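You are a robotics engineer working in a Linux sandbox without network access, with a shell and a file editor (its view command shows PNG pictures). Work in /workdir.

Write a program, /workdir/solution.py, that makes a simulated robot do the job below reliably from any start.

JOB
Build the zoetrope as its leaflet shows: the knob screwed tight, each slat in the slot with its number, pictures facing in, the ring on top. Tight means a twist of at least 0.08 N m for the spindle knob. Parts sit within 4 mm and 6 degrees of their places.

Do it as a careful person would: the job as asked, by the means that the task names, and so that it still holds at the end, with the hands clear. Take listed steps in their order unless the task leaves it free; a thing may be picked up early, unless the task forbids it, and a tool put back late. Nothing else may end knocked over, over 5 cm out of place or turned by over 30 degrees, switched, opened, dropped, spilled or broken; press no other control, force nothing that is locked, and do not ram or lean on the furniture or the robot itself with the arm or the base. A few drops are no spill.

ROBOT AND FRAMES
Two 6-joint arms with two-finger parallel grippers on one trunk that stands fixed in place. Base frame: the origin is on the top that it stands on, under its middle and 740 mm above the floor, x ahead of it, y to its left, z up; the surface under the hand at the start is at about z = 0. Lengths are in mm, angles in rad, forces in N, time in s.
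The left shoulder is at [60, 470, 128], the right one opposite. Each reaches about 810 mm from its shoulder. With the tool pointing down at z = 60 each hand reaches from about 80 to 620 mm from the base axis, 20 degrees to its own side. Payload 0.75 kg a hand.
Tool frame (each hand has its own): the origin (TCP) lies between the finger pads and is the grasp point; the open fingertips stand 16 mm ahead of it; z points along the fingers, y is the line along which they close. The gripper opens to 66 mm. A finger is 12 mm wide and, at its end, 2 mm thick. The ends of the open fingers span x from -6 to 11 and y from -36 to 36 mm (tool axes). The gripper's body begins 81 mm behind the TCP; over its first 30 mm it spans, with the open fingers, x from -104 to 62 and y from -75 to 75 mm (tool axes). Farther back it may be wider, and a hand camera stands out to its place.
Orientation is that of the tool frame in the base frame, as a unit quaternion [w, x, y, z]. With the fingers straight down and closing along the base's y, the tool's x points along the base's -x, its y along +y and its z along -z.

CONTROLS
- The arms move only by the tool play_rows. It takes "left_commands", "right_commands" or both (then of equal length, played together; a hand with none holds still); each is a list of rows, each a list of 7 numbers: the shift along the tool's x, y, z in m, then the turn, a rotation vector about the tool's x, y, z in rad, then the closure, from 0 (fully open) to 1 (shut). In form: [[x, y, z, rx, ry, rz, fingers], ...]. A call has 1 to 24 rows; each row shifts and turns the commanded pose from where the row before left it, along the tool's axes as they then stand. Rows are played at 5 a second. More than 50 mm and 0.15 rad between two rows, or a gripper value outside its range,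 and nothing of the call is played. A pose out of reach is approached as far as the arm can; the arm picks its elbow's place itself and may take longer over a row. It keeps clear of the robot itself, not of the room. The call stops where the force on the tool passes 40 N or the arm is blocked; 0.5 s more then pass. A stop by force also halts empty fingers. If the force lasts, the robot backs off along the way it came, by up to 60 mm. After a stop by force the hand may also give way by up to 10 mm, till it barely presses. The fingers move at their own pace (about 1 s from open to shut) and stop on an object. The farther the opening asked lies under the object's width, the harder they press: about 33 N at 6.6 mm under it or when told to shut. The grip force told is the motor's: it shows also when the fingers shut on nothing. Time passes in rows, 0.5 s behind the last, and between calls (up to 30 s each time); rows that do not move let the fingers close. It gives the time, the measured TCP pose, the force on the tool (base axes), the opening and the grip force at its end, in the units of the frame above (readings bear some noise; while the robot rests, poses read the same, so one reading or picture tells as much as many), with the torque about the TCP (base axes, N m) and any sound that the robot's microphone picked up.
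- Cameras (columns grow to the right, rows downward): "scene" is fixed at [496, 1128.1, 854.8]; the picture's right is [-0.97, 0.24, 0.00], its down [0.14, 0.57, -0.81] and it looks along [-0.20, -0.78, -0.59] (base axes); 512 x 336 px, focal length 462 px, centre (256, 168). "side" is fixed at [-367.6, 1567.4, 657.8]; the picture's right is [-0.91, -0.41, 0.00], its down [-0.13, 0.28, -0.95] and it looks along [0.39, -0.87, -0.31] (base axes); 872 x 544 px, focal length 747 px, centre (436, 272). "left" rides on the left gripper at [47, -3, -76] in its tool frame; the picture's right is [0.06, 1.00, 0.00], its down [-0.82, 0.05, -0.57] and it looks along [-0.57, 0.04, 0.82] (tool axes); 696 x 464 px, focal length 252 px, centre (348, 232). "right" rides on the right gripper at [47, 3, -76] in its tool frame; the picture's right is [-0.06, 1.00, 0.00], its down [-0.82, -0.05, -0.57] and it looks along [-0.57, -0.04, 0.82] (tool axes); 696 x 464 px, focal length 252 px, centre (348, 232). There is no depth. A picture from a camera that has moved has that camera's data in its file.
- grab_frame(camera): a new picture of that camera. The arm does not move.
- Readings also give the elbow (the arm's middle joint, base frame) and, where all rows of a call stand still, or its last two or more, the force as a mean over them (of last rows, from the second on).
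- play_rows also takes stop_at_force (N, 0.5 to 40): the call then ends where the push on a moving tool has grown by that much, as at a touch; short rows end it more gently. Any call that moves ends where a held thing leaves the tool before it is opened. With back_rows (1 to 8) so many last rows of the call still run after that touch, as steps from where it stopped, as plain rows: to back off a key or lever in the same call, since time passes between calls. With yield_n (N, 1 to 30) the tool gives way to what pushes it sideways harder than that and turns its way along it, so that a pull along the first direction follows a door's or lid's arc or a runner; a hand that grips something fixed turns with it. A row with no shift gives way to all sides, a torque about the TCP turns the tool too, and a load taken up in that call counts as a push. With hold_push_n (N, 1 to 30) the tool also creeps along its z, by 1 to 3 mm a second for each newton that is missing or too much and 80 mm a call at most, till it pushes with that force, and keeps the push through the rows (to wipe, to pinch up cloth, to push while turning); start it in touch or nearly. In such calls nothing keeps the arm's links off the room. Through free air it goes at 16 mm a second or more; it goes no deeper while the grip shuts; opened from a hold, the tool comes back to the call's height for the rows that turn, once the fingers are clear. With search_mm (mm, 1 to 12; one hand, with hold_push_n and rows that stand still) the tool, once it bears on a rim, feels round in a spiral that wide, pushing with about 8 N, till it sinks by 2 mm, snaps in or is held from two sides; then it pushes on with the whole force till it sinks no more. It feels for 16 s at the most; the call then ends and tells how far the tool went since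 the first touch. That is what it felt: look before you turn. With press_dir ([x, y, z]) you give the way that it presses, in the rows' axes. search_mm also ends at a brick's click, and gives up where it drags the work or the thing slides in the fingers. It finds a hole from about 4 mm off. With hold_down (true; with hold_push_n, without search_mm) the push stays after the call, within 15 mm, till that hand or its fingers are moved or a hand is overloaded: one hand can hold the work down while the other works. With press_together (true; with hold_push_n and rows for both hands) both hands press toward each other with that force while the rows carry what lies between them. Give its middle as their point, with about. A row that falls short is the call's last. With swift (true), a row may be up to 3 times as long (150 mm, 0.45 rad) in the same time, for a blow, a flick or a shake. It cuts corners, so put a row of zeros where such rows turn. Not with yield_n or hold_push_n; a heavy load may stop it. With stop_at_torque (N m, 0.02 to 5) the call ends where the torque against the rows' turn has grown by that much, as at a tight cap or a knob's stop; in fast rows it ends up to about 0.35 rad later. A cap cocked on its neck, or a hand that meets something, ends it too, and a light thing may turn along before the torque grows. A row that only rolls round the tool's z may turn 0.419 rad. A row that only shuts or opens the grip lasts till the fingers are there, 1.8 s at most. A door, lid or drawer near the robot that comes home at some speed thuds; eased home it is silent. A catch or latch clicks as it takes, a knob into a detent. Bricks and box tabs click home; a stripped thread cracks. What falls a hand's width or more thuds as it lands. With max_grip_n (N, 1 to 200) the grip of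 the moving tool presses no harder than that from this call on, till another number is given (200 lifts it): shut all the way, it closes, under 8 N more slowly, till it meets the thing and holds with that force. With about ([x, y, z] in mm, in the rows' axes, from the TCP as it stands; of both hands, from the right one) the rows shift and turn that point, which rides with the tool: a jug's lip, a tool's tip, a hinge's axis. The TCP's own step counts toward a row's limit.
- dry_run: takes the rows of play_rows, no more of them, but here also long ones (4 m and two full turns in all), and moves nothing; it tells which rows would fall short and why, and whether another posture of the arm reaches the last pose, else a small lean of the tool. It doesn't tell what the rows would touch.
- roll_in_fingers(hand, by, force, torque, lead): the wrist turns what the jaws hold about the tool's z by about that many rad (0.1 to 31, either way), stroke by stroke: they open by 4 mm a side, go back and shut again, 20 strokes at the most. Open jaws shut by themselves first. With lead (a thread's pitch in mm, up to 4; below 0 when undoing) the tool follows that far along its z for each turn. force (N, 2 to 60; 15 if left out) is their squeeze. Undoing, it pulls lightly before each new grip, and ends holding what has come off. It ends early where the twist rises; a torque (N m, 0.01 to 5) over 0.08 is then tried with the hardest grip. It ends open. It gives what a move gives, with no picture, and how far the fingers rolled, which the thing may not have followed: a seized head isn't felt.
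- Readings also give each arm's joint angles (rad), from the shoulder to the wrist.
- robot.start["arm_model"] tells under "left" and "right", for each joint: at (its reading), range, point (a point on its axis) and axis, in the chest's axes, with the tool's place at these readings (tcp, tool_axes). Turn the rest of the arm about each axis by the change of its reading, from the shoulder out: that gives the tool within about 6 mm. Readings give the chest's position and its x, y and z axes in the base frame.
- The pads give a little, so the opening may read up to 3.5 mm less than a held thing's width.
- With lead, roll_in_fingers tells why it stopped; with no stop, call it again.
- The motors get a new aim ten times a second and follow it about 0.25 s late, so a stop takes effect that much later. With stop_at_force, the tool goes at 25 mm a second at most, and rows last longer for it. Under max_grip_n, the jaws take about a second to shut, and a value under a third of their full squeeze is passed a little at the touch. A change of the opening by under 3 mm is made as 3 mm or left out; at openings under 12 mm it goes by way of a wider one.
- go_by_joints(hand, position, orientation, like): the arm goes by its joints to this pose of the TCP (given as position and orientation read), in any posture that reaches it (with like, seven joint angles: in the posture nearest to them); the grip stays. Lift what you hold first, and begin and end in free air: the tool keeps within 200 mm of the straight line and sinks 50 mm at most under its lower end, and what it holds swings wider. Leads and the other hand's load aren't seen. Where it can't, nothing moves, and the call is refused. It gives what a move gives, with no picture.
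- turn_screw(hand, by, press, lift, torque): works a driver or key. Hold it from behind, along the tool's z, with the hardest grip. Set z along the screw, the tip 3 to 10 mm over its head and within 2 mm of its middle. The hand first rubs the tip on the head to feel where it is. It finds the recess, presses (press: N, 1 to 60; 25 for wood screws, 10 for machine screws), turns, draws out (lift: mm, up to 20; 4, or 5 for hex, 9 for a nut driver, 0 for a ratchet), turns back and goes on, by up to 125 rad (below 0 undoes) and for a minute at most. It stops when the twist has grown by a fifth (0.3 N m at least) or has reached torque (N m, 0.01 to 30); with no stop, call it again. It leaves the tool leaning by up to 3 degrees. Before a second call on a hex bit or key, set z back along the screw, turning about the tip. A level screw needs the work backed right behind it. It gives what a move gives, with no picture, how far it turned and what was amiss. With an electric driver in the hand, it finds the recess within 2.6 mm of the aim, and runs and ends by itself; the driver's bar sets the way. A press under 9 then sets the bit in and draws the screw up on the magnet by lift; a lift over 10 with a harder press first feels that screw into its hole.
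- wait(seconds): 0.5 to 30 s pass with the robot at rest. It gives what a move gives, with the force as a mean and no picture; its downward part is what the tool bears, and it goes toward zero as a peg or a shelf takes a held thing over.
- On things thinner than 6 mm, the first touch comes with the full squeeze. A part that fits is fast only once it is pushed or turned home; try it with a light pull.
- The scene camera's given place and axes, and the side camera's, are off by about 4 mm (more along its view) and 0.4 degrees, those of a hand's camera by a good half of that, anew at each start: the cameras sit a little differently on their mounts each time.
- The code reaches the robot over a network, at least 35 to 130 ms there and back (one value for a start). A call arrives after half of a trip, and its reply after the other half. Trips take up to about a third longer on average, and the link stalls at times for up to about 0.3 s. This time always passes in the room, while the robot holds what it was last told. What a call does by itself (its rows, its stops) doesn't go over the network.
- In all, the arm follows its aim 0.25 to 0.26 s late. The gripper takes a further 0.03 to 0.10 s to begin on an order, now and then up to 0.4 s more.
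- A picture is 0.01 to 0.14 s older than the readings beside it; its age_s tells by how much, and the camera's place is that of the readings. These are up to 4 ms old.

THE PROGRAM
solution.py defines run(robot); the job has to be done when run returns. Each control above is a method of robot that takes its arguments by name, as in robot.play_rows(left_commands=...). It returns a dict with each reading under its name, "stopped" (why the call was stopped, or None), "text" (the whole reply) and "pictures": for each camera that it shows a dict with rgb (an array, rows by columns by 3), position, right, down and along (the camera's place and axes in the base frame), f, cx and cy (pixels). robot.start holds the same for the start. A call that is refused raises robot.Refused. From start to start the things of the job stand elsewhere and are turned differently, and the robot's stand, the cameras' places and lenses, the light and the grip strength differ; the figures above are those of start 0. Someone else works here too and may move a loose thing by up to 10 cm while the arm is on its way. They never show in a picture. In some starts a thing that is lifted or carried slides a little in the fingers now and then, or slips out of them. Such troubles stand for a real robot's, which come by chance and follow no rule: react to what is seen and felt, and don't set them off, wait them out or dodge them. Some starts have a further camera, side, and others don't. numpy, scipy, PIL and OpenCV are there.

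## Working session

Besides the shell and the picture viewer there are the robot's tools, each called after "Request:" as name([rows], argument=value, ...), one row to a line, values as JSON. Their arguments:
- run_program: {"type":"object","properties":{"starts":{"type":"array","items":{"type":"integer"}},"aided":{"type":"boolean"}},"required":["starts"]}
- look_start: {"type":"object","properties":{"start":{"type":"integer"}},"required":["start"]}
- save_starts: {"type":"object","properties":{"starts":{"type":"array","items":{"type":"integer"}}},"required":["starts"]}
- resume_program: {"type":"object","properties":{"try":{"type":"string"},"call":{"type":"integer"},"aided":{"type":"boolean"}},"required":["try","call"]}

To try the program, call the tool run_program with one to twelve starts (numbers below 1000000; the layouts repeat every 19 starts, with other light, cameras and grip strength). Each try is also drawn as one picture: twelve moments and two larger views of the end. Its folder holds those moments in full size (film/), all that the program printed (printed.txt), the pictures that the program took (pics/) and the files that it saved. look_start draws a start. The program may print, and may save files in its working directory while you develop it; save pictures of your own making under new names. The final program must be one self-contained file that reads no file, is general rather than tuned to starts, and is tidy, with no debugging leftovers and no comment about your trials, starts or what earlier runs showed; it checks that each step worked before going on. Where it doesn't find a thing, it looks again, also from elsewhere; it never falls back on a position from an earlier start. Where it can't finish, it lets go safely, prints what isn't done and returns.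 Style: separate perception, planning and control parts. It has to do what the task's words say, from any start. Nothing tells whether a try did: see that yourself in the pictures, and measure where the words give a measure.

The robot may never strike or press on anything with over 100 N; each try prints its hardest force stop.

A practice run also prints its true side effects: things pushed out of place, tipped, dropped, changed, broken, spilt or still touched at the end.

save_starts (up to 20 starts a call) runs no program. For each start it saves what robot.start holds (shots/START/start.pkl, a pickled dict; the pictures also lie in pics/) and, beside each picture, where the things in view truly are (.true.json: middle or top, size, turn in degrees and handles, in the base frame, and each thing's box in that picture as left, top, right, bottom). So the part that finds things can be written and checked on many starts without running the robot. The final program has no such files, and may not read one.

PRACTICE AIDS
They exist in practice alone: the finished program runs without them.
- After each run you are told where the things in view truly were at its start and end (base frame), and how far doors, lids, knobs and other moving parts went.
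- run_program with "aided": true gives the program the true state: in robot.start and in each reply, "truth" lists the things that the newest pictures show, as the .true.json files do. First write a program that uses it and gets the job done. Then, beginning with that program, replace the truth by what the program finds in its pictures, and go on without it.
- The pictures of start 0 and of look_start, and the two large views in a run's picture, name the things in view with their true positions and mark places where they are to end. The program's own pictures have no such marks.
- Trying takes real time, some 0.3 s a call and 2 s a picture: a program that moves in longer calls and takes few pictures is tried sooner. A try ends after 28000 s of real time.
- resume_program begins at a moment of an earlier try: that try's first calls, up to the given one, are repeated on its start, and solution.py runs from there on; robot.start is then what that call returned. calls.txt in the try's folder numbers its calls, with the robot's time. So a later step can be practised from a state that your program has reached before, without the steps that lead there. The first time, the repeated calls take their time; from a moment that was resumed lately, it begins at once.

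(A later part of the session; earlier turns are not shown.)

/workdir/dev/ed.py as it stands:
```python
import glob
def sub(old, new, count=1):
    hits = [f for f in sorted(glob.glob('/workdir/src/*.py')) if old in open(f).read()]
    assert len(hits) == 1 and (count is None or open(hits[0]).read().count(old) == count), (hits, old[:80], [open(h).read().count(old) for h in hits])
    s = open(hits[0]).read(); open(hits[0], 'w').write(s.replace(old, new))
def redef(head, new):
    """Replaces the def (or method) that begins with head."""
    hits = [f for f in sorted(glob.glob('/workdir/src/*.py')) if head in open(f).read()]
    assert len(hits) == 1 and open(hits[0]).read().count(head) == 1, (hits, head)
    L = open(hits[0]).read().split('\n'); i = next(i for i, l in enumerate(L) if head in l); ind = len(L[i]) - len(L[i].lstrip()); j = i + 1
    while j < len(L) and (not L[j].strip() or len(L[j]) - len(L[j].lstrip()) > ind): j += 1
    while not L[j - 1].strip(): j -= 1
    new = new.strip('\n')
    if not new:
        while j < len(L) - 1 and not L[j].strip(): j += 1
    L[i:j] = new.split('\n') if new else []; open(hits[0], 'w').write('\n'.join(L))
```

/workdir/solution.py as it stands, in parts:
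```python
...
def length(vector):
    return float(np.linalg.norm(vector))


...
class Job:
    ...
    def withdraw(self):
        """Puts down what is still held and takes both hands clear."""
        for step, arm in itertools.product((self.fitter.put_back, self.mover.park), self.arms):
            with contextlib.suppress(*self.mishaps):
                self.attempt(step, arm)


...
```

```bash
cd /workdir && cat src/80_handle.py
```

```text
# ======================================================================================
# Control: handling the parts
# ======================================================================================

def tolerance(tilt, yaw, across, height):
    return np.array([tilt * DEG, tilt * DEG, yaw * DEG, across, across, height])


class Fitter:
    """Takes parts, carries them and fits them."""

    TOUCHED = spread(np.array([0.5, 0.5, 3]) * DEG, (0.8, 0.8, 0.1))    # how far a touch may shift the disc
    STROKE = 2.55       # the wrist rolls from minus this to plus this
    TIGHT = 0.2         # N m as the wrist reads it, its own friction included
    SEATED = np.array([6, 6, 3.5])          # how far from its seat a part may show that the spindle or a slot guides
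    CENTRED = np.array([3.6, 3.6, 3.0])     # the same for the ring, which has play on the slats

    def __init__(self, calibration, scene, planner, mover, lookout):
        self.calibration, self.scene, self.planner = calibration, scene, planner
        self.mover, self.lookout = mover, lookout
        self.last_arm = None        # the one that mounted the newest part

    # ----- taking and letting go

    @staticmethod
    def descend(arm, tool):
        """Lowers the open hand to a pose, anew where it strays sideways. False where something keeps it higher."""
        for _ in range(3):
            arm.glide(arm.above(tool, 12))
            arm.settle(arm.above(tool, 12), tolerance(1.2, 2, 0.9, 2.5))
            for extra in (0, 0, 3, 6):      # friction grows with the reach
                left = arm.tool[2, 3] - tool[2, 3]
                if not 1.2 < left < 17 or not arm.lower(left + extra, 1 + int(left / 5), free=left > 6):
                    break
            arm.relax()
            off = arm.tool[:3, 3] - tool[:3, 3]
            if off[2] > 4 or length(off[:2]) < 2.5:
                break
        return off[2] < 4

    def close_on(self, arm, tool, width):
        """Lowers the open hand to a pose and shuts it. False, with the hand open again, where it missed the thing."""
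        gap = arm.gap
        if self.descend(arm, tool):
            arm.set_gap(0)
            if max(width - 4.2, 0.9) < arm.gap < width + 2:
                return True
        else:
            arm.shunned.append(arm.joints)
        arm.set_gap(gap)
        self.rise(arm)
        return False

    def rise(self, arm, height=STAND_OFF):
        """Lifts the hand straight up, or by the shoulder alone where that is out of reach."""
        if self.calibration.joints_for(arm.side, shifted(arm.tool, height * Z), 0.04) is None:
            arm.lower(-height, 6, free=True)
        else:
            arm.glide(shifted(arm.tool, height * Z), 10)

    def check_grip(self, arm):
        name = arm.load
        if arm.gap < max(grip_width(name) - 5, 0.9):
            arm.load = None
            self.scene.hints[name] = [arm.tool[:3, 3] * (1, 1, 0), *self.scene.hints.get(name, [])]
            raise Trouble(f"the {title(name)} slipped out of the hand")

    def get_clear(self, arm):
        """Frees a hand after a step has failed."""
        if arm.load and arm.load != "cloth":
            with contextlib.suppress(Trouble):
                self.check_grip(arm)
        if not arm.load:
            arm.set_gap(min(FULL_GAP, arm.gap + 14))
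        if self.planner.room(arm).gap(arm.tool) < 15:
            self.rise(arm)

    def let_go(self, arm, spare=16):
        arm.relax()
        arm.set_gap(grip_width(arm.load) + spare)
        arm.load = None

    def leave_mounted(self, arm, spare=16):
        self.last_arm = arm
        self.scene.mounted.append(arm.load)
        self.let_go(arm, spare)

    def take_hold(self, name):
        """Shuts a hand on a loose part; gives the arm, and the tool's pose in the part's frame."""
        for _ in range(6):
            if self.scene.frame(name) is None:
                self.lookout.find(name)
            planned = self.scene.frame(name)
            if planned is None:
                raise Trouble(f"the {title(name)} is nowhere to be seen")
            arm, hold, gap = choose_grip(self.planner, name)
            arm.set_gap(gap)
            self.mover.travel(arm, shifted(planned @ hold, STAND_OFF * Z))
            if not self.lookout.refit(arm.look(), name):
                self.lookout.find(name)
                continue
            change = twist_between(planned, self.scene.frame(name))
            if length(change[3:]) > 8 or length(change[:3]) > 8 * DEG:
                continue
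            if self.close_on(arm, self.scene.frame(name) @ hold, grip_width(name)):
                return arm, hold
            self.lookout.find(name)
        raise Trouble(f"the {title(name)} could not be taken")

    def pick(self, name):
        """Takes a loose part and lifts it; gives the arm that holds it."""
        for arm in self.mover.arms:
            if arm.load == name:
                return arm
        arm, hold = self.take_hold(name)
        off = twist_between(pose(), inverse(arm.tool) @ self.scene.frame(name) @ hold)
        off *= (0, 1, 0, 1, 0, 1)       # the pads square the rest
        arm.load, arm.in_hand = name, twisted(pose(), off) @ inverse(hold)
        arm.as_taken, arm.origin = arm.in_hand, arm.load_frame
        self.scene.forget(name)
        self.rise(arm, 60 if name in NUMBERS else STAND_OFF)
        self.check_grip(arm)
        return arm

    def put_down(self, arm, frame):
        """Stands the part in hand in a free place, or a slat in its rack."""
        name = arm.load
        slot, across = (RACK_BAR - BOARD_TOP, 0.7) if name in NUMBERS else (0, 2)
        entry = shifted(frame, slot * Z) @ inverse(arm.in_hand)
        self.mover.travel(arm, shifted(entry, 40 * Z))
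        for miss in self.misses() * 1.6:
            arm.glide(shifted(entry, miss + 10 * Z), 10)
            arm.settle(arm.above(shifted(entry, miss), 8), tolerance(1, 2 * across, across, 2.5), arm.in_hand[:3, 3])
            self.check_grip(arm)
            arm.lower(arm.load_frame[2, 3] - frame[2, 3] + 4)
            if not slot or arm.load_frame[2, 3] < frame[2, 3] + slot - 5:
                break
        place = arm.load_frame[:3, 3]
        frame = pose((*place[:2], self.scene.floor(place)), frame[:3, :3])
        self.let_go(arm)
        if name in self.lookout.LOOSE:
            self.calibration.set_landmark(name, frame, self.lookout.LOOSE[name] / 400)
        else:
            self.scene.places[name] = frame
        self.rise(arm, 55)

    def put_aside(self, arm):
        if arm.load in TUBES and arm.in_hand[2, 2] > 0:
            arm.in_hand = arm.in_hand @ pose(TUBES[arm.load].height * Z, turn(math.pi * X))
        self.put_down(arm, choose_spot(self.planner, arm))

    def put_back(self, arm):
        if arm.load in NUMBERS:
            self.lookout.check_load(arm)
            self.lookout.check_slat_face(arm)
            self.put_down(arm, arm.origin)
        elif arm.load == "cloth":
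            self.lay_cloth(arm, arm.origin)
        elif arm.load:
            self.put_aside(arm)

    def pick_upright(self, name):
        """Takes a part with the fingers along its axis; one that needs a slanted grip is stood up first."""
        for _ in range(3):
            arm = self.pick(name)
            if arm.in_hand[2, 2] < -math.cos(10 * DEG):
                return arm
            self.put_aside(arm)
        raise Trouble(f"the {name} does not stay upright")

    def bring_foot_near(self):
        """Slides the foot, which is too heavy to carry, to where both hands reach it well."""
        if not way_to_better_site(self.planner):
            return
        arm, _ = self.take_hold("foot")
        for spot in way_to_better_site(self.planner):
            start = arm.tool
            arm.drag(spot - self.scene.axis)
            self.scene.landmarks["foot"] = shifted(self.scene.frame("foot"), (arm.tool - start)[:3, 3] * (1, 1, 0))
        self.calibration.loosen("foot", spread(0, (3, 3, 0)))
        arm.set_gap(30)
        self.rise(arm, 65)
        self.lookout.study(arm, "foot", self.lookout.STUDY[:2])

    # ----- cloths

    def carry_cloth(self, arm, start, goal, deeper=0.0):
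        """Pinches a cloth's middle, lifts it clear and lays it down at another place."""
        first, second = choose_cloth_way(self.planner, arm, start, goal)
        arm.set_gap(FULL_GAP)
        self.mover.travel(arm, shifted(first, 2 * CLOTH_HEIGHT * Z))
        arm.glide(shifted(first, -deeper * Z), 10)
        arm.set_gap(0)
        arm.load, arm.in_hand, arm.origin = "cloth", pose(), first
        self.scene.places.pop("cloth", None)
        self.rise(arm, CLOTH_HANG)
        self.lay_cloth(arm, second)

    def lay_cloth(self, arm, tool):
        self.mover.travel(arm, shifted(tool, CLOTH_HANG * Z))
        arm.glide(tool, 10)
        self.let_go(arm, FULL_GAP)
        self.rise(arm, 2 * CLOTH_HEIGHT)

    def take_cloth_off(self, home):
        """Lays a cloth on a free spot."""
        arm = self.mover.nearest(home)[0]
        for deeper, spot in itertools.product((0, 6, 12), free_spots(self.planner, arm, CLOTH_RADIUS + 15)[:1]):
            self.carry_cloth(arm, home, spot, deeper)
            if self.lookout.cloth_near(home) is None:
                self.scene.places["cloth"] = pose(spot)
                return
        raise Trouble("the cloth cannot be taken off")

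    def put_cloth_back(self, home):
        """Lays the cloth where it was, and shifts it while its middle shows too far from there."""
        arm, spot = self.mover.nearest(home)[0], self.scene.frame("cloth")[:3, 3]
        for deeper in (6, 6, 12, 12):
            self.carry_cloth(arm, spot, home, deeper)
            middle = self.lookout.cloth_near(home)
            if middle is not None:
                if length(middle - home) < 25:
                    return
                spot = middle
        raise Trouble("the cloth is not back in its place")

    # ----- the parts on the spindle

    def lower_onto_spindle(self, arm, yaw, miss):
        """Sets the part in hand on the spindle's tip. Gives the function from its height to the tool's pose."""
        def tool_at(height):
            return pose(self.scene.axis + miss + height * Z, turn(yaw * Z)) @ inverse(arm.in_hand)

        for _ in range(4):
            before = self.scene.axis
            if length(twist_between(arm.tool, tool_at(SPINDLE_TOP + 16))[3:]) > 20:
                self.mover.travel(arm, tool_at(SPINDLE_TOP + 25))
            arm.glide(tool_at(SPINDLE_TOP + 12))
            self.check_grip(arm)
            view = self.lookout.check_load(arm)
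            self.lookout.confirm_base(arm, None if arm.load == "disc" else view)
            if length(self.scene.axis - before) < 6:
                break
        arm.settle(arm.above(tool_at(SPINDLE_TOP), 6), tolerance(0.8, 4, 0.45, 2), arm.in_hand[:3, 3], 10)
        arm.lower(arm.load_frame[2, 3] - SPINDLE_TOP + (7 if arm.load == "knob" else 10), 5)
        self.check_grip(arm)
        base = self.scene.base
        self.calibration.loosen(base, self.TOUCHED if base == "disc" else spread(0, (0.6, 0.6, 0)))
        return tool_at

    @staticmethod
    def misses():
        """The shifts of the aim for one try after another."""
        return np.r_[np.zeros((2, 3)), rim(4), rim(4) @ turn(math.pi / 4 * Z) * 1.8]

    def slip_on(self, name):
        """Puts the bearing, the disc or the spacer on the spindle."""
        if "disc" not in self.scene.mounted:
            self.bring_foot_near()
        arm = self.pick_upright(name)
        slot_one_at_work = work_seat(self.planner)[:3, :3] @ turn(30 * DEG * Z)
        _, frame = choose_placing(self.planner, arm, pose(self.scene.axis + SPINDLE_TOP * Z, slot_one_at_work),
                                  0.8 if name == "disc" else 0)
        if frame is None:
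            raise Trouble("the spindle is out of reach")
        for miss in self.misses():
            tool_at = self.lower_onto_spindle(arm, heading(frame[:3, 0]), miss)
            if SPINDLE_TOP - 4.5 < arm.load_frame[2, 3] < SPINDLE_TOP - 1.5:
                arm.lower(10)
            if arm.load_frame[2, 3] > SPINDLE_TOP - 4.5 and name != "disc":
                arm.feel_round(3)
            if arm.load_frame[2, 3] < SPINDLE_TOP - 4.5:
                break
            self.rise(arm, 14)
        else:
            raise Trouble(f"the {name} does not go onto the spindle")
        arm.glide(tool_at(SEATS[name] - 3), 6, free=False)
        if name == "disc":
            frame = pose(self.scene.axis + SEATS[name] * Z, turn(heading(arm.load_frame[:3, 0]) * Z))
            self.calibration.set_landmark(name, frame, spread(np.array([1, 1, 8]) * DEG, (1.5, 1.5, 0.3)))
        self.leave_mounted(arm)
        arm.glide(tool_at(SPINDLE_TOP + 25))

    def check_disc(self):
        """Has both hands measure the disc in its place, which also readies them for the work on it."""
        self.lookout.study(self.last_arm, "disc", self.lookout.STUDY[:2])
        self.lookout.study(self.mover.other(self.last_arm), "disc")

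    def check_seat(self, name):
        """Looks whether a part that was let go sits in its place; one that doesn't counts as loose again."""
        allowed = self.CENTRED if name == "ring" else self.SEATED
        offset = self.lookout.offset_from_seat(self.last_arm, name, allowed)
        if offset is None or length(offset / allowed) > 1:
            self.scene.mounted.remove(name)
            self.scene.hints[name] = [self.scene.seat(name)[:3, 3]]
            if offset is not None and name != "knob":
                self.scene.places[name] = shifted(self.scene.seat(name), offset)
            raise Trouble(f"the {title(name)} does not sit in its place")

    def start_knob(self):
        """Turns the knob onto the thread, and pulls to feel that it has taken."""
        arm = self.pick_upright("knob")
        facing = heading(self.scene.axis - arm.chain.shoulder)
        yaw = heading((pose(axes=tool_axes(facing + self.STROKE)) @ arm.in_hand)[:3, 0])
        for miss in self.misses():
            self.lower_onto_spindle(arm, yaw, miss)
            arm.roll(self.STROKE - arm.aim[5], 0.3)
            resting = arm.tool[2, 3]
            arm.relax()
            arm.lower(-6, 2)
            risen = arm.tool[2, 3] - resting
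            self.check_grip(arm)
            if risen < 2.5:
                break
            self.rise(arm, 14)
            arm.roll(-self.STROKE - arm.aim[5])
        else:
            raise Trouble("the knob does not take the thread")
        arm.lower(4, 1)
        self.leave_mounted(arm)

    def tighten_knob(self):
        """Turns the knob stroke by stroke till the wrist feels it tight."""
        arm, height, wide = self.last_arm, SEATS["knob"] + FINGER_TIP + 2.5, grip_width("knob") + 16
        for _ in range(14):
            arm.set_gap(wide)
            if length(arm.tool[:3, 3] - self.scene.axis - height * Z) > 15:
                self.lookout.confirm_base(arm)
                axes = tool_axes(heading(self.scene.axis - arm.chain.shoulder))
                self.mover.travel(arm, pose(self.scene.axis + (height + STAND_OFF) * Z, axes))
                arm.set_gap(wide)
            arm.roll(-self.STROKE - arm.aim[5])
            self.calibration.loosen("disc", self.TOUCHED)
            self.lookout.sight(arm.look(), "disc")
            axes = turn_onto(arm.tool[:3, 2], -Z) @ arm.tool[:3, :3]
            arm.settle(pose(self.scene.axis + height * Z, axes), tolerance(0.8, 6, 0.7, 1.5))
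            arm.set_gap(0)
            if arm.gap < grip_width("knob") - 5:
                self.scene.mounted.remove("knob")
                raise Trouble("the knob is not on the spindle")
            arm.lower(3, 1)
            if not arm.roll(self.STROKE - arm.aim[5], 0.22, stop_at_torque=0.12) or abs(arm.moment[2]) > 0.12:
                for _ in range(12):
                    arm.roll(0.04)
                    if abs(arm.moment[2]) > self.TIGHT:
                        arm.set_gap(wide)
                        arm.relax()
                        self.rise(arm)
                        self.calibration.loosen("disc", spread(np.array([0.5, 0.5, 20]) * DEG, (1.5, 1.5, 0.1)))
                        return
        raise Trouble("the knob does not get tight")

    # ----- the slats

    def swing_round(self, arm, angle):
        """Carries the hand round the spindle, as far as it reaches, and with it the disc that it has hold of."""
        count, start = 1 + int(abs(angle) / (5 * DEG)), arm.tool
        corners = [arm.joints]
        with contextlib.suppress(Trouble):
            for i in range(count):
                corners.append(arm.joints_for(turned_about(self.scene.axis, angle * (i + 1) / count * Z) @ start))
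        arm.follow(corners, 12, free=False)
        angle = wrapped(heading(arm.tool[:3, 3] - self.scene.axis) - heading(start[:3, 3] - self.scene.axis))
        self.scene.turn_disc(angle)
        self.calibration.loosen("disc", self.TOUCHED)

    def bring_slot_round(self, number):
        """Turns the disc, by its rim or by a slat, till a slot is near the work place."""
        for _ in range(6):
            angle = turn_to_work(self.planner, number)
            if abs(angle) < 20 * DEG and self.lookout.dial_read:
                return
            if abs(angle) >= 20 * DEG:
                angle = float(np.clip(angle, -1.7, 1.7))
                (arm, hold, gap), width = choose_turning(self.planner, angle)
                arm.set_gap(gap)
                self.mover.travel(arm, shifted(self.scene.frame("disc") @ hold, STAND_OFF * Z))
                before = self.scene.frame("disc")
                seen = self.lookout.sight(arm.look(), "disc")
                if seen and length(twist_between(before, self.scene.frame("disc")) * (0, 0, 60, 1, 1, 1)) < 8 \
                        and self.close_on(arm, self.scene.frame("disc") @ hold, width):
                    self.swing_round(arm, angle)
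                    arm.relax()
                    arm.set_gap(gap)
                    self.rise(arm)
            self.lookout.confirm_base(self.mover.nearest(self.scene.axis)[0])
        raise Trouble(f"slot {number} does not come round")

    def insert_slat(self, number):
        self.bring_slot_round(number)
        arm = self.pick(number)

        def mouth():
            frame = self.scene.frame("disc") @ slot_frame(number)
            return pose(frame[:3, 3], turn(heading(frame[:3, 0]) * Z))

        def tool_at(height, out=0.0, along=0.0):
            return mouth() @ pose((out, along, height)) @ inverse(arm.in_hand)

        def depth():
            return mouth()[2, 3] - arm.load_frame[2, 3]

        for attempt, (out, along, _) in enumerate(self.misses() * (1, 1.6, 0)):
            if attempt in (2, 6):
                self.rise(arm, 80)
                self.lookout.check_slat_face(arm)
                self.mover.park(self.mover.other(arm))
            for _ in range(4):
                before = mouth()
                if length(twist_between(arm.tool, tool_at(10, 10))[3:]) > 20:
                    beside = [tool_at(14, away) for away in (35, 28, 21)]
                    self.mover.travel(arm, max(beside, key=self.planner.room(arm).gap))
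                arm.glide(tool_at(10, 21))
                self.check_grip(arm)
                self.lookout.confirm_base(arm, self.lookout.check_load(arm))
                if length(mouth()[:3, 3] - before[:3, 3]) < 6:
                    break
            arm.glide(tool_at(7, out, along), 10)
            arm.settle(arm.above(tool_at(0, out, along), 5), tolerance(1, 1.2, 0.6, 2.2), arm.in_hand[:3, 3])
            arm.lower(9 - depth(), 4)
            self.calibration.loosen("disc", self.TOUCHED)
            self.check_grip(arm)
            if depth() > 3:
                arm.lower(SLOT_DEPTH + 6 - depth())
                if depth() > SLOT_DEPTH - 3:
                    break
            self.rise(arm, depth() + 10)
        else:
            raise Trouble(f"slat {number} does not go into its slot")
        if number + 1 in NUMBERS:
            arm.relax()
            self.swing_round(arm, np.clip(turn_to_work(self.planner, number + 1), -0.9, 0.9))
            arm.lower(4, 1)
        self.leave_mounted(arm, 14)
        self.rise(arm)

    # ----- the ring

    def lay_ring(self):
        arm = self.pick("ring")
        tops = SEATS["disc"] + RIM_TOP - SLOT_DEPTH + SLAT_HEIGHT
        _, frame = choose_placing(self.planner, arm, self.scene.seat("ring"))
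        if frame is None:
            raise Trouble("the drum is out of reach")

        def tool_at(height, miss=0):
            return pose(self.scene.axis + miss + height * Z, frame[:3, :3]) @ inverse(arm.in_hand)

        for miss in self.misses() * 2:
            for _ in range(4):
                before = self.scene.axis
                if length(twist_between(arm.tool, tool_at(tops + 15))[3:]) > 20:
                    self.mover.travel(arm, tool_at(tops + 28))
                self.check_grip(arm)
                self.lookout.check_load(arm, self.lookout.confirm_base(arm))
                if length(self.scene.axis - before) < 6:
                    break
            arm.glide(tool_at(tops + 8, miss), 10)
            arm.settle(arm.above(tool_at(tops - 4, miss), 10), tolerance(0.7, 4, 0.8, 2.5), arm.in_hand[:3, 3])
            arm.lower(arm.load_frame[2, 3] - SEATS["ring"] + 5, 6)
            self.calibration.loosen("disc", self.TOUCHED)
            if arm.load_frame[2, 3] < SEATS["ring"] + 4:
                break
            self.rise(arm, 20)
        else:
            raise Trouble("the ring does not go over the slats")
        self.leave_mounted(arm, 14)
        self.rise(arm)

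    def centre_ring(self):
        """Pushes the ring to the middle by closing the fingers loosely round its wall; a firm grip would swing it."""
        for _ in range(4):
            offset = self.lookout.offset_from_seat(self.last_arm, "ring", 0.6 * self.CENTRED)
            if offset is None or length(offset / self.CENTRED) < 0.6 or offset[2] > self.CENTRED[2]:
                return
            arm, hold, gap = choose_centring(self.planner, offset * (1, 1, 0))
            self.last_arm, tool = arm, self.scene.seat("ring") @ hold
            arm.set_gap(gap)
            self.mover.travel(arm, shifted(tool, STAND_OFF * Z))
            if self.descend(arm, tool):
                arm.set_gap(grip_width("ring"))
                arm.set_gap(gap)
            self.rise(arm)
```

```bash
cd /workdir && python - <<'E'
import sys
sys.path.insert(0,'dev')
from ed import *
sub('''        for step, arm in itertools.product((self.fitter.put_back, self.mover.park), self.arms):
''','''        for step, arm in itertools.product((self.fitter.get_clear, self.fitter.put_back, self.mover.park), self.arms):
''',1)
sub('"ring", 0.6 * self.CENTRED)','"ring", 0.5 * self.CENTRED)',1)
sub('length(offset / self.CENTRED) < 0.6 or','length(offset / self.CENTRED) < 0.5 or',1)
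E
awk 'length>120' src/*.py; grep -n "0.5 \* self.CENTRED\|CENTRED) < 0.5\|get_clear" src/*.py; cat dev/build.sh; dev/build.sh final; wc -l solution.py; python -c "import ast;ast.parse(open('solution.py').read())"; head -30 solution.py; grep -n "open(\|debug\|trace" solution.py; cp solution.py tmp/final_046.py; rm -rf tmp/src_046; cp -r src tmp/src_046
```

```text
src/80_handle.py:70:    def get_clear(self, arm):
src/80_handle.py:475:            offset = self.lookout.offset_from_seat(self.last_arm, "ring", 0.5 * self.CENTRED)
src/80_handle.py:476:            if offset is None or length(offset / self.CENTRED) < 0.5 or offset[2] > self.CENTRED[2]:
src/90_job.py:86:                        self.fitter.get_clear(arm)
src/90_job.py:100:        for step, arm in itertools.product((self.fitter.get_clear, self.fitter.put_back, self.mover.park), self.arms):
#!/bin/bash
# usage: dev/build.sh final | dev/build.sh [extra dev files]   (dev build with tracing)
cd /workdir
if [ "$1" = final ]; then cat src/*.py > solution.py
else (cat src/*.py; sed '/^exec(open/{r dev/hooks.py
d}' dev/spy.py; [ $# -gt 0 ] && cat "$@") > solution.py; fi
python -m py_compile solution.py && wc -l solution.py
2774 solution.py
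2774 solution.py
"""Builds the zoetrope: bearing, disc, spacer and knob on the spindle, twelve slats, then the ring.

Lengths are in mm and angles in rad. A pose is a 4 x 4 matrix in the base frame. A twist is a
turn about a pose's own origin (three numbers, base axes) followed by a shift (three numbers).
"""
import contextlib
import copy
import functools
import itertools
import math
from collections import namedtuple

import cv2
import numpy as np
from scipy.optimize import linear_sum_assignment
from scipy.sparse.csgraph import dijkstra
from scipy.spatial import ConvexHull, cKDTree
from scipy.spatial.transform import Rotation

# ======================================================================================
# Geometry
# ======================================================================================

DEG = math.pi / 180
X, Y, Z = np.eye(3)
SIDES = ("left", "right")


class Trouble(Exception):
    """A step that did not work."""
1262:        def is_open(first, second):
1272:        if is_open(arm.joints, goal):
1287:                if not is_open(nodes[leg[0]], nodes[leg[1]]):
```

Request:
run_program(starts=[173,174,175,176,177,178,179,180,181,182,183,184])

```text
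start 173: the program ran to its end; ended at 988 s after 618 calls; force stops 0; side effects: none; picture: runs/046_start173/film.png
truly, at the start (base frame, mm): zoetrope foot middle [324.0, 34.0, 47.0], turned -92.0 degrees; brass bearing middle [198.0, 327.0, 6.0], turned 94.0 degrees; slotted disc middle [228.0, 208.0, 21.0], turned 83.0 degrees; white spacer middle [208.0, 412.0, 9.0], turned 89.0 degrees; picture slat middle [498.0, -254.0, 52.0], turned -89.0 degrees; picture slat middle [484.0, 373.0, 52.0], turned -85.0 degrees; picture slat middle [499.0, -416.0, 52.0], turned -89.0 degrees; picture slat middle [498.0, 211.0, 52.0], turned -85.0 degrees; picture slat middle [475.0, 480.0, 52.0], turned -85.0 degrees; picture slat middle [498.0, -200.0, 52.0], turned -89.0 degrees; picture slat middle [489.0, 319.0, 52.0], turned -85.0 degrees; picture slat middle [499.0, -362.0, 52.0], turned -89.0 degrees; picture slat middle [480.0, 427.0, 52.0], turned -85.0 degrees; picture slat middle [497.0, -146.0, 52.0], turned -89.0 degrees; picture slat middle [498.0, -308.0, 52.0], turned -89.0 degrees; picture slat middle [494.0, 265.0, 52.0], turned -85.0 degrees
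truly, at the end (base frame, mm): zoetrope foot middle [229.0, 1.0, 47.0], turned -94.0 degrees; brass bearing middle [229.0, 1.0, 42.0], turned 125.0 degrees; slotted disc middle [230.0, 1.0, 61.0], turned 89.0 degrees; white spacer middle [230.0, 1.0, 80.0], turned -1.0 degrees; picture slat middle [173.0, 35.0, 95.0], turned 59.0 degrees; picture slat middle [197.0, 60.0, 95.0], turned 29.0 degrees; picture slat middle [231.0, 69.0, 95.0], turned -1.0 degrees; picture slat middle [265.0, 59.0, 95.0], turned -31.0 degrees; picture slat middle [289.0, 33.0, 95.0], turned -61.0 degrees; picture slat middle [297.0, -1.0, 95.0], turned -91.0 degrees; picture slat middle [288.0, -34.0, 95.0], turned -121.0 degrees; picture slat middle [263.0, -59.0, 95.0], turned -151.0 degrees; picture slat middle [228.0, -66.0, 95.0], turned 179.0 degrees; picture slat middle [195.0, -56.0, 95.0], turned 149.0 degrees; picture slat middle [172.0, -31.0, 95.0], turned 119.0 degrees; picture slat middle [164.0, 3.0, 95.0], turned 89.0 degrees
The zoetrope is built.

start 174: the program ran to its end; ended at 1003 s after 636 calls; force stops 0; side effects: none; picture: runs/046_start174/film.png
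truly, at the start (base frame, mm): zoetrope foot middle [240.0, 35.0, 47.0], turned -98.0 degrees; brass bearing middle [500.0, 504.0, 6.0], turned 149.0 degrees; slotted disc middle [137.0, 232.0, 20.0], turned 20.0 degrees; white spacer middle [227.0, 457.0, 15.0], turned -41.0 degrees; picture slat middle [397.0, -253.0, 52.0], turned -88.0 degrees; picture slat middle [411.0, 366.0, 52.0], turned -90.0 degrees; picture slat middle [403.0, -414.0, 52.0], turned -88.0 degrees; picture slat middle [411.0, 204.0, 52.0], turned -90.0 degrees; picture slat middle [411.0, 474.0, 52.0], turned -90.0 degrees; picture slat middle [395.0, -199.0, 52.0], turned -88.0 degrees; picture slat middle [411.0, 312.0, 52.0], turned -90.0 degrees; picture slat middle [401.0, -360.0, 52.0], turned -88.0 degrees; picture slat middle [411.0, 420.0, 52.0], turned -90.0 degrees; picture slat middle [393.0, -145.0, 52.0], turned -88.0 degrees; picture slat middle [399.0, -307.0, 52.0], turned -88.0 degrees; picture slat middle [411.0, 258.0, 52.0], turned -90.0 degrees
truly, at the end (base frame, mm): zoetrope foot middle [228.0, 0.0, 47.0], turned -109.0 degrees; brass bearing middle [228.0, 0.0, 42.0], turned 161.0 degrees; slotted disc middle [228.0, 0.0, 61.0], turned 86.0 degrees; white spacer middle [228.0, 0.0, 80.0], turned -23.0 degrees; picture slat middle [171.0, 38.0, 95.0], turned 56.0 degrees; picture slat middle [199.0, 60.0, 95.0], turned 26.0 degrees; picture slat middle [233.0, 68.0, 95.0], turned -4.0 degrees; picture slat middle [266.0, 56.0, 95.0], turned -34.0 degrees; picture slat middle [289.0, 30.0, 95.0], turned -64.0 degrees; picture slat middle [296.0, -5.0, 95.0], turned -94.0 degrees; picture slat middle [284.0, -37.0, 95.0], turned -124.0 degrees; picture slat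 middle [258.0, -60.0, 95.0], turned -154.0 degrees; picture slat middle [224.0, -66.0, 95.0], turned 176.0 degrees; picture slat middle [191.0, -55.0, 95.0], turned 146.0 degrees; picture slat middle [168.0, -29.0, 95.0], turned 116.0 degrees; picture slat middle [160.0, 5.0, 95.0], turned 86.0 degrees
The zoetrope is built.

start 175: the program ran to its end; ended at 993 s after 674 calls; force stops 0; side effects: none; picture: runs/046_start175/film.png
truly, at the start (base frame, mm): zoetrope foot middle [352.0, 42.0, 47.0], turned -75.0 degrees; brass bearing middle [215.0, 426.0, 6.0], turned 131.0 degrees; slotted disc middle [255.0, 282.0, 22.0], turned 79.0 degrees; white spacer middle [290.0, 400.0, 15.0], turned -58.0 degrees; picture slat middle [479.0, -250.0, 52.0], turned -90.0 degrees; picture slat middle [504.0, 372.0, 52.0], turned -92.0 degrees; picture slat middle [480.0, -412.0, 52.0], turned -90.0 degrees; picture slat middle [499.0, 210.0, 52.0], turned -92.0 degrees; picture slat middle [507.0, 480.0, 52.0], turned -92.0 degrees; picture slat middle [479.0, -196.0, 52.0], turned -90.0 degrees; picture slat middle [503.0, 318.0, 52.0], turned -92.0 degrees; picture slat middle [479.0, -358.0, 52.0], turned -90.0 degrees; picture slat middle [506.0, 426.0, 52.0], turned -92.0 degrees; picture slat middle [478.0, -142.0, 52.0], turned -90.0 degrees; picture slat middle [479.0, -304.0, 52.0], turned -90.0 degrees; picture slat middle [501.0, 264.0, 52.0], turned -92.0 degrees
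truly, at the end (base frame, mm): zoetrope foot middle [233.0, 0.0, 47.0], turned -72.0 degrees; brass bearing middle [233.0, -1.0, 42.0], turned 80.0 degrees; slotted disc middle [233.0, 0.0, 61.0], turned 91.0 degrees; white spacer middle [233.0, 0.0, 80.0], turned 176.0 degrees; picture slat middle [174.0, 32.0, 95.0], turned 61.0 degrees; picture slat middle [199.0, 57.0, 95.0], turned 31.0 degrees; picture slat middle [232.0, 68.0, 95.0], turned 1.0 degrees; picture slat middle [266.0, 59.0, 95.0], turned -29.0 degrees; picture slat middle [292.0, 35.0, 95.0], turned -59.0 degrees; picture slat middle [302.0, 1.0, 95.0], turned -89.0 degrees; picture slat middle [293.0, -33.0, 95.0], turned -119.0 degrees; picture slat middle [268.0, -59.0, 95.0], turned -149.0 degrees; picture slat middle [235.0, -67.0, 95.0], turned -179.0 degrees; picture slat middle [200.0, -59.0, 95.0], turned 151.0 degrees; picture slat middle [175.0, -35.0, 95.0], turned 121.0 degrees; picture slat middle [166.0, -1.0, 95.0], turned 91.0 degrees
The zoetrope is built.

start 176: the program ran to its end; ended at 972 s after 628 calls; force stops 0; side effects: none; picture: runs/046_start176/film.png
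truly, at the start (base frame, mm): zoetrope foot middle [266.0, 95.0, 47.0], turned -95.0 degrees; brass bearing middle [254.0, 453.0, 15.0], turned -164.0 degrees; slotted disc middle [311.0, 319.0, 22.0], turned -90.0 degrees; white spacer middle [113.0, 248.0, 6.0], turned -133.0 degrees; picture slat middle [431.0, -199.0, 52.0], turned -90.0 degrees; picture slat middle [461.0, 416.0, 52.0], turned -90.0 degrees; picture slat middle [430.0, -361.0, 52.0], turned -90.0 degrees; picture slat middle [461.0, 254.0, 52.0], turned -90.0 degrees; picture slat middle [461.0, 524.0, 52.0], turned -90.0 degrees; picture slat middle [431.0, -145.0, 52.0], turned -90.0 degrees; picture slat middle [461.0, 362.0, 52.0], turned -90.0 degrees; picture slat middle [430.0, -307.0, 52.0], turned -90.0 degrees; picture slat middle [461.0, 470.0, 52.0], turned -90.0 degrees; picture slat middle [431.0, -91.0, 52.0], turned -90.0 degrees; picture slat middle [430.0, -253.0, 52.0], turned -90.0 degrees; picture slat middle [461.0, 308.0, 52.0], turned -90.0 degrees
truly, at the end (base frame, mm): zoetrope foot middle [233.0, 23.0, 47.0], turned -95.0 degrees; slotted disc middle [233.0, 23.0, 61.0], turned 104.0 degrees; white spacer middle [233.0, 23.0, 80.0], turned -167.0 degrees; picture slat middle [168.0, 42.0, 95.0], turned 74.0 degrees; picture slat middle [188.0, 71.0, 95.0], turned 44.0 degrees; picture slat middle [218.0, 88.0, 95.0], turned 14.0 degrees; picture slat middle [253.0, 87.0, 95.0], turned -16.0 degrees; picture slat middle [282.0, 70.0, 95.0], turned -46.0 degrees; picture slat middle [299.0, 39.0, 95.0], turned -76.0 degrees; picture slat middle [299.0, 4.0, 95.0], turned -107.0 degrees; picture slat middle [280.0, -26.0, 95.0], turned -136.0 degrees; picture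 slat middle [249.0, -41.0, 95.0], turned -166.0 degrees; picture slat middle [214.0, -42.0, 95.0], turned 164.0 degrees; picture slat middle [185.0, -22.0, 95.0], turned 134.0 degrees; picture slat middle [167.0, 7.0, 95.0], turned 104.0 degrees; top ring middle [233.0, 24.0, 132.0], turned -92.0 degrees
The zoetrope is built.

start 177: the program ran to its end; ended at 988 s after 629 calls; force stops 0; side effects: none; picture: runs/046_start177/film.png
truly, at the start (base frame, mm): zoetrope foot middle [318.0, 49.0, 47.0], turned -84.0 degrees; brass bearing middle [337.0, 438.0, 15.0], turned -171.0 degrees; slotted disc middle [227.0, 248.0, 21.0], turned -17.0 degrees; white spacer middle [242.0, 394.0, 15.0], turned 99.0 degrees; picture slat middle [511.0, -244.0, 52.0], turned -90.0 degrees; picture slat middle [495.0, 356.0, 52.0], turned -93.0 degrees; picture slat middle [511.0, -406.0, 52.0], turned -90.0 degrees; picture slat middle [487.0, 194.0, 52.0], turned -93.0 degrees; picture slat middle [500.0, 464.0, 52.0], turned -93.0 degrees; picture slat middle [511.0, -190.0, 52.0], turned -90.0 degrees; picture slat middle [492.0, 302.0, 52.0], turned -93.0 degrees; picture slat middle [511.0, -352.0, 52.0], turned -90.0 degrees; picture slat middle [497.0, 410.0, 52.0], turned -93.0 degrees; picture slat middle [511.0, -136.0, 52.0], turned -90.0 degrees; picture slat middle [511.0, -298.0, 52.0], turned -90.0 degrees; picture slat middle [490.0, 248.0, 52.0], turned -93.0 degrees
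truly, at the end (base frame, mm): zoetrope foot middle [227.0, 0.0, 47.0], turned -84.0 degrees; slotted disc middle [228.0, 0.0, 61.0], turned 90.0 degrees; white spacer middle [227.0, 0.0, 80.0], turned 0.0 degrees; picture slat middle [170.0, 34.0, 95.0], turned 60.0 degrees; picture slat middle [194.0, 59.0, 95.0], turned 30.0 degrees; picture slat middle [228.0, 68.0, 95.0], turned 0.0 degrees; picture slat middle [263.0, 59.0, 95.0], turned -30.0 degrees; picture slat middle [287.0, 33.0, 95.0], turned -60.0 degrees; picture slat middle [295.0, -1.0, 95.0], turned -90.0 degrees; picture slat middle [286.0, -35.0, 95.0], turned -120.0 degrees; picture slat middle [261.0, -60.0, 95.0], turned -150.0 degrees; picture slat middle [227.0, -66.0, 95.0], turned 180.0 degrees; picture slat middle [194.0, -57.0, 95.0], turned 150.0 degrees; picture slat middle [170.0, -33.0, 95.0], turned 120.0 degrees; picture slat middle [159.0, 0.0, 95.0], turned 90.0 degrees; top ring middle [227.0, 0.0, 132.0], turned -76.0 degrees
The zoetrope is built.

start 178: the program ran to its end; ended at 1029 s after 699 calls; force stops 0; side effects: none; picture: runs/046_start178/film.png
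truly, at the start (base frame, mm): zoetrope foot middle [336.0, 24.0, 47.0], turned -82.0 degrees; brass bearing middle [292.0, 444.0, 15.0], turned -152.0 degrees; slotted disc middle [330.0, 267.0, 22.0], turned -89.0 degrees; white spacer middle [205.0, 411.0, 9.0], turned 89.0 degrees; picture slat middle [511.0, -244.0, 52.0], turned -90.0 degrees; picture slat middle [479.0, 366.0, 52.0], turned -89.0 degrees; picture slat middle [511.0, -406.0, 52.0], turned -90.0 degrees; picture slat middle [481.0, 204.0, 52.0], turned -89.0 degrees; picture slat middle [477.0, 474.0, 52.0], turned -89.0 degrees; picture slat middle [511.0, -190.0, 52.0], turned -90.0 degrees; picture slat middle [480.0, 312.0, 52.0], turned -89.0 degrees; picture slat middle [511.0, -352.0, 52.0], turned -90.0 degrees; picture slat middle [478.0, 420.0, 52.0], turned -89.0 degrees; picture slat middle [511.0, -136.0, 52.0], turned -90.0 degrees; picture slat middle [511.0, -298.0, 52.0], turned -90.0 degrees; picture slat middle [480.0, 258.0, 52.0], turned -89.0 degrees
truly, at the end (base frame, mm): zoetrope foot middle [284.0, 1.0, 47.0], turned -85.0 degrees; brass bearing middle [284.0, 1.0, 42.0], turned -153.0 degrees; slotted disc middle [284.0, 1.0, 61.0], turned 87.0 degrees; white spacer middle [284.0, 1.0, 80.0], turned 53.0 degrees; picture slat middle [229.0, 37.0, 95.0], turned 57.0 degrees; picture slat middle [254.0, 60.0, 95.0], turned 27.0 degrees; picture slat middle [287.0, 68.0, 95.0], turned -3.0 degrees; picture slat middle [320.0, 57.0, 95.0], turned -33.0 degrees; picture slat middle [344.0, 32.0, 95.0], turned -63.0 degrees; picture slat middle [352.0, -2.0, 95.0], turned -93.0 degrees; picture slat middle [341.0, -36.0, 95.0], turned -123.0 degrees; picture slat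 middle [315.0, -59.0, 95.0], turned -153.0 degrees; picture slat middle [281.0, -67.0, 95.0], turned 177.0 degrees; picture slat middle [247.0, -56.0, 95.0], turned 147.0 degrees; picture slat middle [225.0, -29.0, 95.0], turned 117.0 degrees; picture slat middle [217.0, 5.0, 95.0], turned 87.0 degrees
The zoetrope is built.

start 179: the program ran to its end; ended at 1012 s after 643 calls; force stops 0; side effects: none; picture: runs/046_start179/film.png
truly, at the start (base frame, mm): zoetrope foot middle [216.0, 34.0, 47.0], turned -98.0 degrees; brass bearing middle [512.0, 482.0, 6.0], turned -78.0 degrees; slotted disc middle [246.0, 247.0, 22.0], turned -90.0 degrees; white spacer middle [319.0, 112.0, 6.0], turned 116.0 degrees; picture slat middle [401.0, -260.0, 52.0], turned -90.0 degrees; picture slat middle [397.0, 343.0, 52.0], turned -90.0 degrees; picture slat middle [400.0, -422.0, 52.0], turned -90.0 degrees; picture slat middle [396.0, 181.0, 52.0], turned -90.0 degrees; picture slat middle [398.0, 451.0, 52.0], turned -90.0 degrees; picture slat middle [401.0, -206.0, 52.0], turned -90.0 degrees; picture slat middle [397.0, 289.0, 52.0], turned -90.0 degrees; picture slat middle [400.0, -368.0, 52.0], turned -90.0 degrees; picture slat middle [397.0, 397.0, 52.0], turned -90.0 degrees; picture slat middle [401.0, -152.0, 52.0], turned -90.0 degrees; picture slat middle [400.0, -314.0, 52.0], turned -90.0 degrees; picture slat middle [396.0, 235.0, 52.0], turned -90.0 degrees
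truly, at the end (base frame, mm): zoetrope foot middle [227.0, -1.0, 47.0], turned -98.0 degrees; brass bearing middle [227.0, -2.0, 42.0], turned -58.0 degrees; slotted disc middle [227.0, -1.0, 61.0], turned 88.0 degrees; white spacer middle [227.0, -1.0, 80.0], turned -4.0 degrees; picture slat middle [169.0, 34.0, 95.0], turned 59.0 degrees; picture slat middle [195.0, 58.0, 95.0], turned 29.0 degrees; picture slat middle [229.0, 67.0, 95.0], turned -2.0 degrees; picture slat middle [263.0, 57.0, 95.0], turned -32.0 degrees; picture slat middle [286.0, 31.0, 95.0], turned -62.0 degrees; picture slat middle [296.0, -3.0, 95.0], turned -92.0 degrees; picture slat middle [285.0, -37.0, 95.0], turned -122.0 degrees; picture slat middle [259.0, -61.0, 95.0], turned -151.0 degrees; picture slat middle [225.0, -69.0, 95.0], turned 179.0 degrees; picture slat middle [193.0, -58.0, 95.0], turned 148.0 degrees; picture slat middle [168.0, -33.0, 95.0], turned 119.0 degrees; picture slat middle [161.0, 0.0, 95.0], turned 88.0 degrees
The zoetrope is built.

start 180: the program ran to its end; ended at 1366 s after 836 calls; force stops 0; side effects: none; picture: runs/046_start180/film.png
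truly, at the start (base frame, mm): zoetrope foot middle [350.0, 39.0, 47.0], turned -77.0 degrees; slotted disc middle [249.0, 420.0, 21.0], turned 11.0 degrees; white spacer middle [701.0, 278.0, 6.0], turned 79.0 degrees; picture slat middle [497.0, -230.0, 52.0], turned -86.0 degrees; picture slat middle [511.0, 366.0, 52.0], turned -90.0 degrees; picture slat middle [511.0, 204.0, 52.0], turned -90.0 degrees; picture slat middle [511.0, 474.0, 52.0], turned -90.0 degrees; picture slat middle [494.0, -176.0, 52.0], turned -86.0 degrees; picture slat middle [511.0, 312.0, 52.0], turned -90.0 degrees; picture slat middle [504.0, -337.0, 52.0], turned -86.0 degrees; picture slat middle [511.0, 420.0, 52.0], turned -90.0 degrees; picture slat middle [491.0, -122.0, 52.0], turned -86.0 degrees; picture slat middle [501.0, -284.0, 52.0], turned -86.0 degrees; picture slat middle [511.0, 258.0, 52.0], turned -90.0 degrees; top ring middle [320.0, -173.0, 17.0], turned -106.0 degrees; spindle knob middle [409.0, -301.0, 18.0], turned -2.0 degrees
truly, at the end (base frame, mm): zoetrope foot middle [227.0, 1.0, 47.0], turned -82.0 degrees; slotted disc middle [227.0, 1.0, 61.0], turned 90.0 degrees; picture slat middle [168.0, 36.0, 95.0], turned 60.0 degrees; picture slat middle [193.0, 60.0, 95.0], turned 30.0 degrees; picture slat middle [228.0, 68.0, 95.0], turned 0.0 degrees; picture slat middle [261.0, 59.0, 95.0], turned -30.0 degrees; picture slat middle [286.0, 34.0, 95.0], turned -60.0 degrees; picture slat middle [295.0, 1.0, 95.0], turned -90.0 degrees; picture slat middle [286.0, -34.0, 95.0], turned -121.0 degrees; picture slat middle [261.0, -58.0, 95.0], turned -150.0 degrees; picture slat middle [226.0, -67.0, 95.0], turned 179.0 degrees; picture slat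 middle [193.0, -56.0, 95.0], turned 150.0 degrees; picture slat middle [168.0, -33.0, 95.0], turned 120.0 degrees; picture slat middle [160.0, 2.0, 95.0], turned 90.0 degrees; top ring middle [227.0, 1.0, 132.0], turned -123.0 degrees; spindle knob middle [227.0, 1.0, 95.0], turned 121.0 degrees
The zoetrope is built.

start 181: the program ran to its end; ended at 980 s after 635 calls; force stops 0; side effects: none; picture: runs/046_start181/film.png
truly, at the start (base frame, mm): zoetrope foot middle [356.0, 34.0, 47.0], turned -95.0 degrees; brass bearing middle [268.0, 149.0, 6.0], turned -151.0 degrees; slotted disc middle [271.0, 302.0, 22.0], turned 101.0 degrees; white spacer middle [314.0, 183.0, 15.0], turned -47.0 degrees; picture slat middle [486.0, -228.0, 52.0], turned -84.0 degrees; picture slat middle [511.0, 366.0, 52.0], turned -90.0 degrees; picture slat middle [502.0, -389.0, 52.0], turned -84.0 degrees; picture slat middle [511.0, 204.0, 52.0], turned -90.0 degrees; picture slat middle [511.0, 474.0, 52.0], turned -90.0 degrees; picture slat middle [480.0, -174.0, 52.0], turned -84.0 degrees; picture slat middle [511.0, 312.0, 52.0], turned -90.0 degrees; picture slat middle [496.0, -335.0, 52.0], turned -84.0 degrees; picture slat middle [511.0, 420.0, 52.0], turned -90.0 degrees; picture slat middle [475.0, -120.0, 52.0], turned -84.0 degrees; picture slat middle [491.0, -281.0, 52.0], turned -84.0 degrees; picture slat middle [511.0, 258.0, 52.0], turned -90.0 degrees
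truly, at the end (base frame, mm): zoetrope foot middle [226.0, -4.0, 47.0], turned -86.0 degrees; brass bearing middle [226.0, -5.0, 42.0], turned -105.0 degrees; slotted disc middle [226.0, -4.0, 61.0], turned 91.0 degrees; white spacer middle [226.0, -5.0, 80.0], turned -172.0 degrees; picture slat middle [166.0, 29.0, 95.0], turned 61.0 degrees; picture slat middle [191.0, 55.0, 95.0], turned 31.0 degrees; picture slat middle [225.0, 63.0, 95.0], turned 1.0 degrees; picture slat middle [259.0, 55.0, 95.0], turned -29.0 degrees; picture slat middle [285.0, 30.0, 95.0], turned -59.0 degrees; picture slat middle [293.0, -4.0, 95.0], turned -89.0 degrees; picture slat middle [284.0, -38.0, 95.0], turned -119.0 degrees; picture slat middle [260.0, -62.0, 95.0], turned -149.0 degrees; picture slat middle [226.0, -71.0, 95.0], turned -179.0 degrees; picture slat middle [192.0, -64.0, 95.0], turned 151.0 degrees; picture slat middle [167.0, -39.0, 95.0], turned 121.0 degrees; picture slat middle [158.0, -5.0, 95.0], turned 90.0 degrees
The zoetrope is built.

start 182: the program ran to its end; ended at 955 s after 594 calls; force stops 0; side effects: none; picture: runs/046_start182/film.png
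truly, at the start (base frame, mm): zoetrope foot middle [215.0, 48.0, 47.0], turned -97.0 degrees; brass bearing middle [313.0, 499.0, 15.0], turned 102.0 degrees; slotted disc middle [261.0, 269.0, 22.0], turned -90.0 degrees; white spacer middle [27.0, 148.0, 6.0], turned -9.0 degrees; picture slat middle [388.0, -255.0, 52.0], turned -94.0 degrees; picture slat middle [411.0, 366.0, 52.0], turned -90.0 degrees; picture slat middle [377.0, -416.0, 52.0], turned -94.0 degrees; picture slat middle [411.0, 204.0, 52.0], turned -90.0 degrees; picture slat middle [411.0, 474.0, 52.0], turned -90.0 degrees; picture slat middle [391.0, -201.0, 52.0], turned -94.0 degrees; picture slat middle [411.0, 312.0, 52.0], turned -90.0 degrees; picture slat middle [380.0, -363.0, 52.0], turned -94.0 degrees; picture slat middle [411.0, 420.0, 52.0], turned -90.0 degrees; picture slat middle [395.0, -147.0, 52.0], turned -94.0 degrees; picture slat middle [384.0, -309.0, 52.0], turned -94.0 degrees; picture slat middle [411.0, 258.0, 52.0], turned -90.0 degrees
truly, at the end (base frame, mm): zoetrope foot middle [230.0, 0.0, 47.0], turned -98.0 degrees; brass bearing middle [230.0, 0.0, 42.0], turned 121.0 degrees; slotted disc middle [231.0, 0.0, 61.0], turned 88.0 degrees; white spacer middle [231.0, 0.0, 80.0], turned 165.0 degrees; picture slat middle [174.0, 35.0, 95.0], turned 58.0 degrees; picture slat middle [199.0, 60.0, 95.0], turned 28.0 degrees; picture slat middle [233.0, 70.0, 95.0], turned -2.0 degrees; picture slat middle [266.0, 57.0, 95.0], turned -32.0 degrees; picture slat middle [291.0, 32.0, 95.0], turned -62.0 degrees; picture slat middle [297.0, -2.0, 95.0], turned -92.0 degrees; picture slat middle [288.0, -35.0, 95.0], turned -122.0 degrees; picture slat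 middle [262.0, -58.0, 95.0], turned -152.0 degrees; picture slat middle [228.0, -67.0, 95.0], turned 178.0 degrees; picture slat middle [195.0, -57.0, 95.0], turned 148.0 degrees; picture slat middle [172.0, -31.0, 95.0], turned 118.0 degrees; picture slat middle [165.0, 3.0, 95.0], turned 88.0 degrees
The zoetrope is built.

start 183: the program ran to its end; ended at 948 s after 669 calls; force stops 0; side effects: none; picture: runs/046_start183/film.png
truly, at the start (base frame, mm): zoetrope foot middle [317.0, 60.0, 47.0], turned -83.0 degrees; brass bearing middle [411.0, 476.0, 15.0], turned 69.0 degrees; slotted disc middle [225.0, 301.0, 22.0], turned 6.0 degrees; white spacer middle [246.0, 423.0, 15.0], turned -120.0 degrees; picture slat middle [486.0, -207.0, 52.0], turned -85.0 degrees; picture slat middle [485.0, 343.0, 52.0], turned -92.0 degrees; picture slat middle [499.0, -368.0, 52.0], turned -85.0 degrees; picture slat middle [480.0, 182.0, 52.0], turned -92.0 degrees; picture slat middle [488.0, 451.0, 52.0], turned -92.0 degrees; picture slat middle [482.0, -153.0, 52.0], turned -85.0 degrees; picture slat middle [483.0, 290.0, 52.0], turned -92.0 degrees; picture slat middle [495.0, -314.0, 52.0], turned -85.0 degrees; picture slat middle [486.0, 397.0, 52.0], turned -92.0 degrees; picture slat middle [477.0, -99.0, 52.0], turned -85.0 degrees; picture slat middle [490.0, -260.0, 52.0], turned -85.0 degrees; picture slat middle [482.0, 236.0, 52.0], turned -92.0 degrees
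truly, at the end (base frame, mm): zoetrope foot middle [160.0, 5.0, 47.0], turned -95.0 degrees; brass bearing middle [160.0, 5.0, 42.0], turned -10.0 degrees; slotted disc middle [159.0, 5.0, 61.0], turned -88.0 degrees; white spacer middle [159.0, 5.0, 80.0], turned 111.0 degrees; picture slat middle [219.0, -27.0, 95.0], turned -118.0 degrees; picture slat middle [195.0, -53.0, 95.0], turned -148.0 degrees; picture slat middle [161.0, -61.0, 95.0], turned -178.0 degrees; picture slat middle [128.0, -53.0, 95.0], turned 152.0 degrees; picture slat middle [101.0, -30.0, 95.0], turned 122.0 degrees; picture slat middle [92.0, 4.0, 95.0], turned 92.0 degrees; picture slat middle [100.0, 37.0, 95.0], turned 62.0 degrees; picture slat middle [124.0, 63.0, 95.0], turned 32.0 degrees; picture slat middle [157.0, 73.0, 95.0], turned 2.0 degrees; picture slat middle [192.0, 66.0, 95.0], turned -28.0 degrees; picture slat middle [217.0, 42.0, 95.0], turned -58.0 degrees; picture slat middle [227.0, 8.0, 95.0], turned -88.0 degrees
The zoetrope is built.

start 184: the program ran to its end; ended at 1081 s after 708 calls; force stops 0; side effects: none; picture: runs/046_start184/film.png
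truly, at the start (base frame, mm): zoetrope foot middle [307.0, 90.0, 47.0], turned -74.0 degrees; brass bearing middle [241.0, 526.0, 15.0], turned -160.0 degrees; slotted disc middle [284.0, 321.0, 22.0], turned -88.0 degrees; white spacer middle [163.0, 242.0, 9.0], turned 102.0 degrees; picture slat middle [452.0, -171.0, 52.0], turned -90.0 degrees; picture slat middle [431.0, 422.0, 52.0], turned -88.0 degrees; picture slat middle [451.0, -333.0, 52.0], turned -90.0 degrees; picture slat middle [436.0, 260.0, 52.0], turned -88.0 degrees; picture slat middle [427.0, 530.0, 52.0], turned -88.0 degrees; picture slat middle [453.0, -117.0, 52.0], turned -90.0 degrees; picture slat middle [432.0, 368.0, 52.0], turned -88.0 degrees; picture slat middle [452.0, -279.0, 52.0], turned -90.0 degrees; picture slat middle [429.0, 476.0, 52.0], turned -88.0 degrees; picture slat middle [453.0, -63.0, 52.0], turned -90.0 degrees; picture slat middle [452.0, -225.0, 52.0], turned -90.0 degrees; picture slat middle [434.0, 314.0, 52.0], turned -88.0 degrees
truly, at the end (base frame, mm): zoetrope foot middle [237.0, 50.0, 47.0], turned -75.0 degrees; brass bearing middle [236.0, 50.0, 42.0], turned 135.0 degrees; slotted disc middle [237.0, 50.0, 61.0], turned 135.0 degrees; white spacer middle [237.0, 50.0, 80.0], turned -105.0 degrees; picture slat middle [173.0, 33.0, 95.0], turned 105.0 degrees; picture slat middle [172.0, 68.0, 95.0], turned 75.0 degrees; picture slat middle [190.0, 97.0, 95.0], turned 45.0 degrees; picture slat middle [219.0, 114.0, 95.0], turned 15.0 degrees; picture slat middle [285.0, 98.0, 95.0], turned -45.0 degrees; picture slat middle [303.0, 67.0, 95.0], turned -75.0 degrees; picture slat middle [303.0, 32.0, 95.0], turned -105.0 degrees; picture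 slat middle [284.0, 1.0, 95.0], turned -135.0 degrees; picture slat middle [254.0, -16.0, 95.0], turned -165.0 degrees; picture slat middle [219.0, -14.0, 95.0], turned 165.0 degrees; picture slat middle [189.0, 3.0, 95.0], turned 135.0 degrees; top ring middle [237.0, 50.0, 132.0], turned 35.0 degrees
The zoetrope is built.
```

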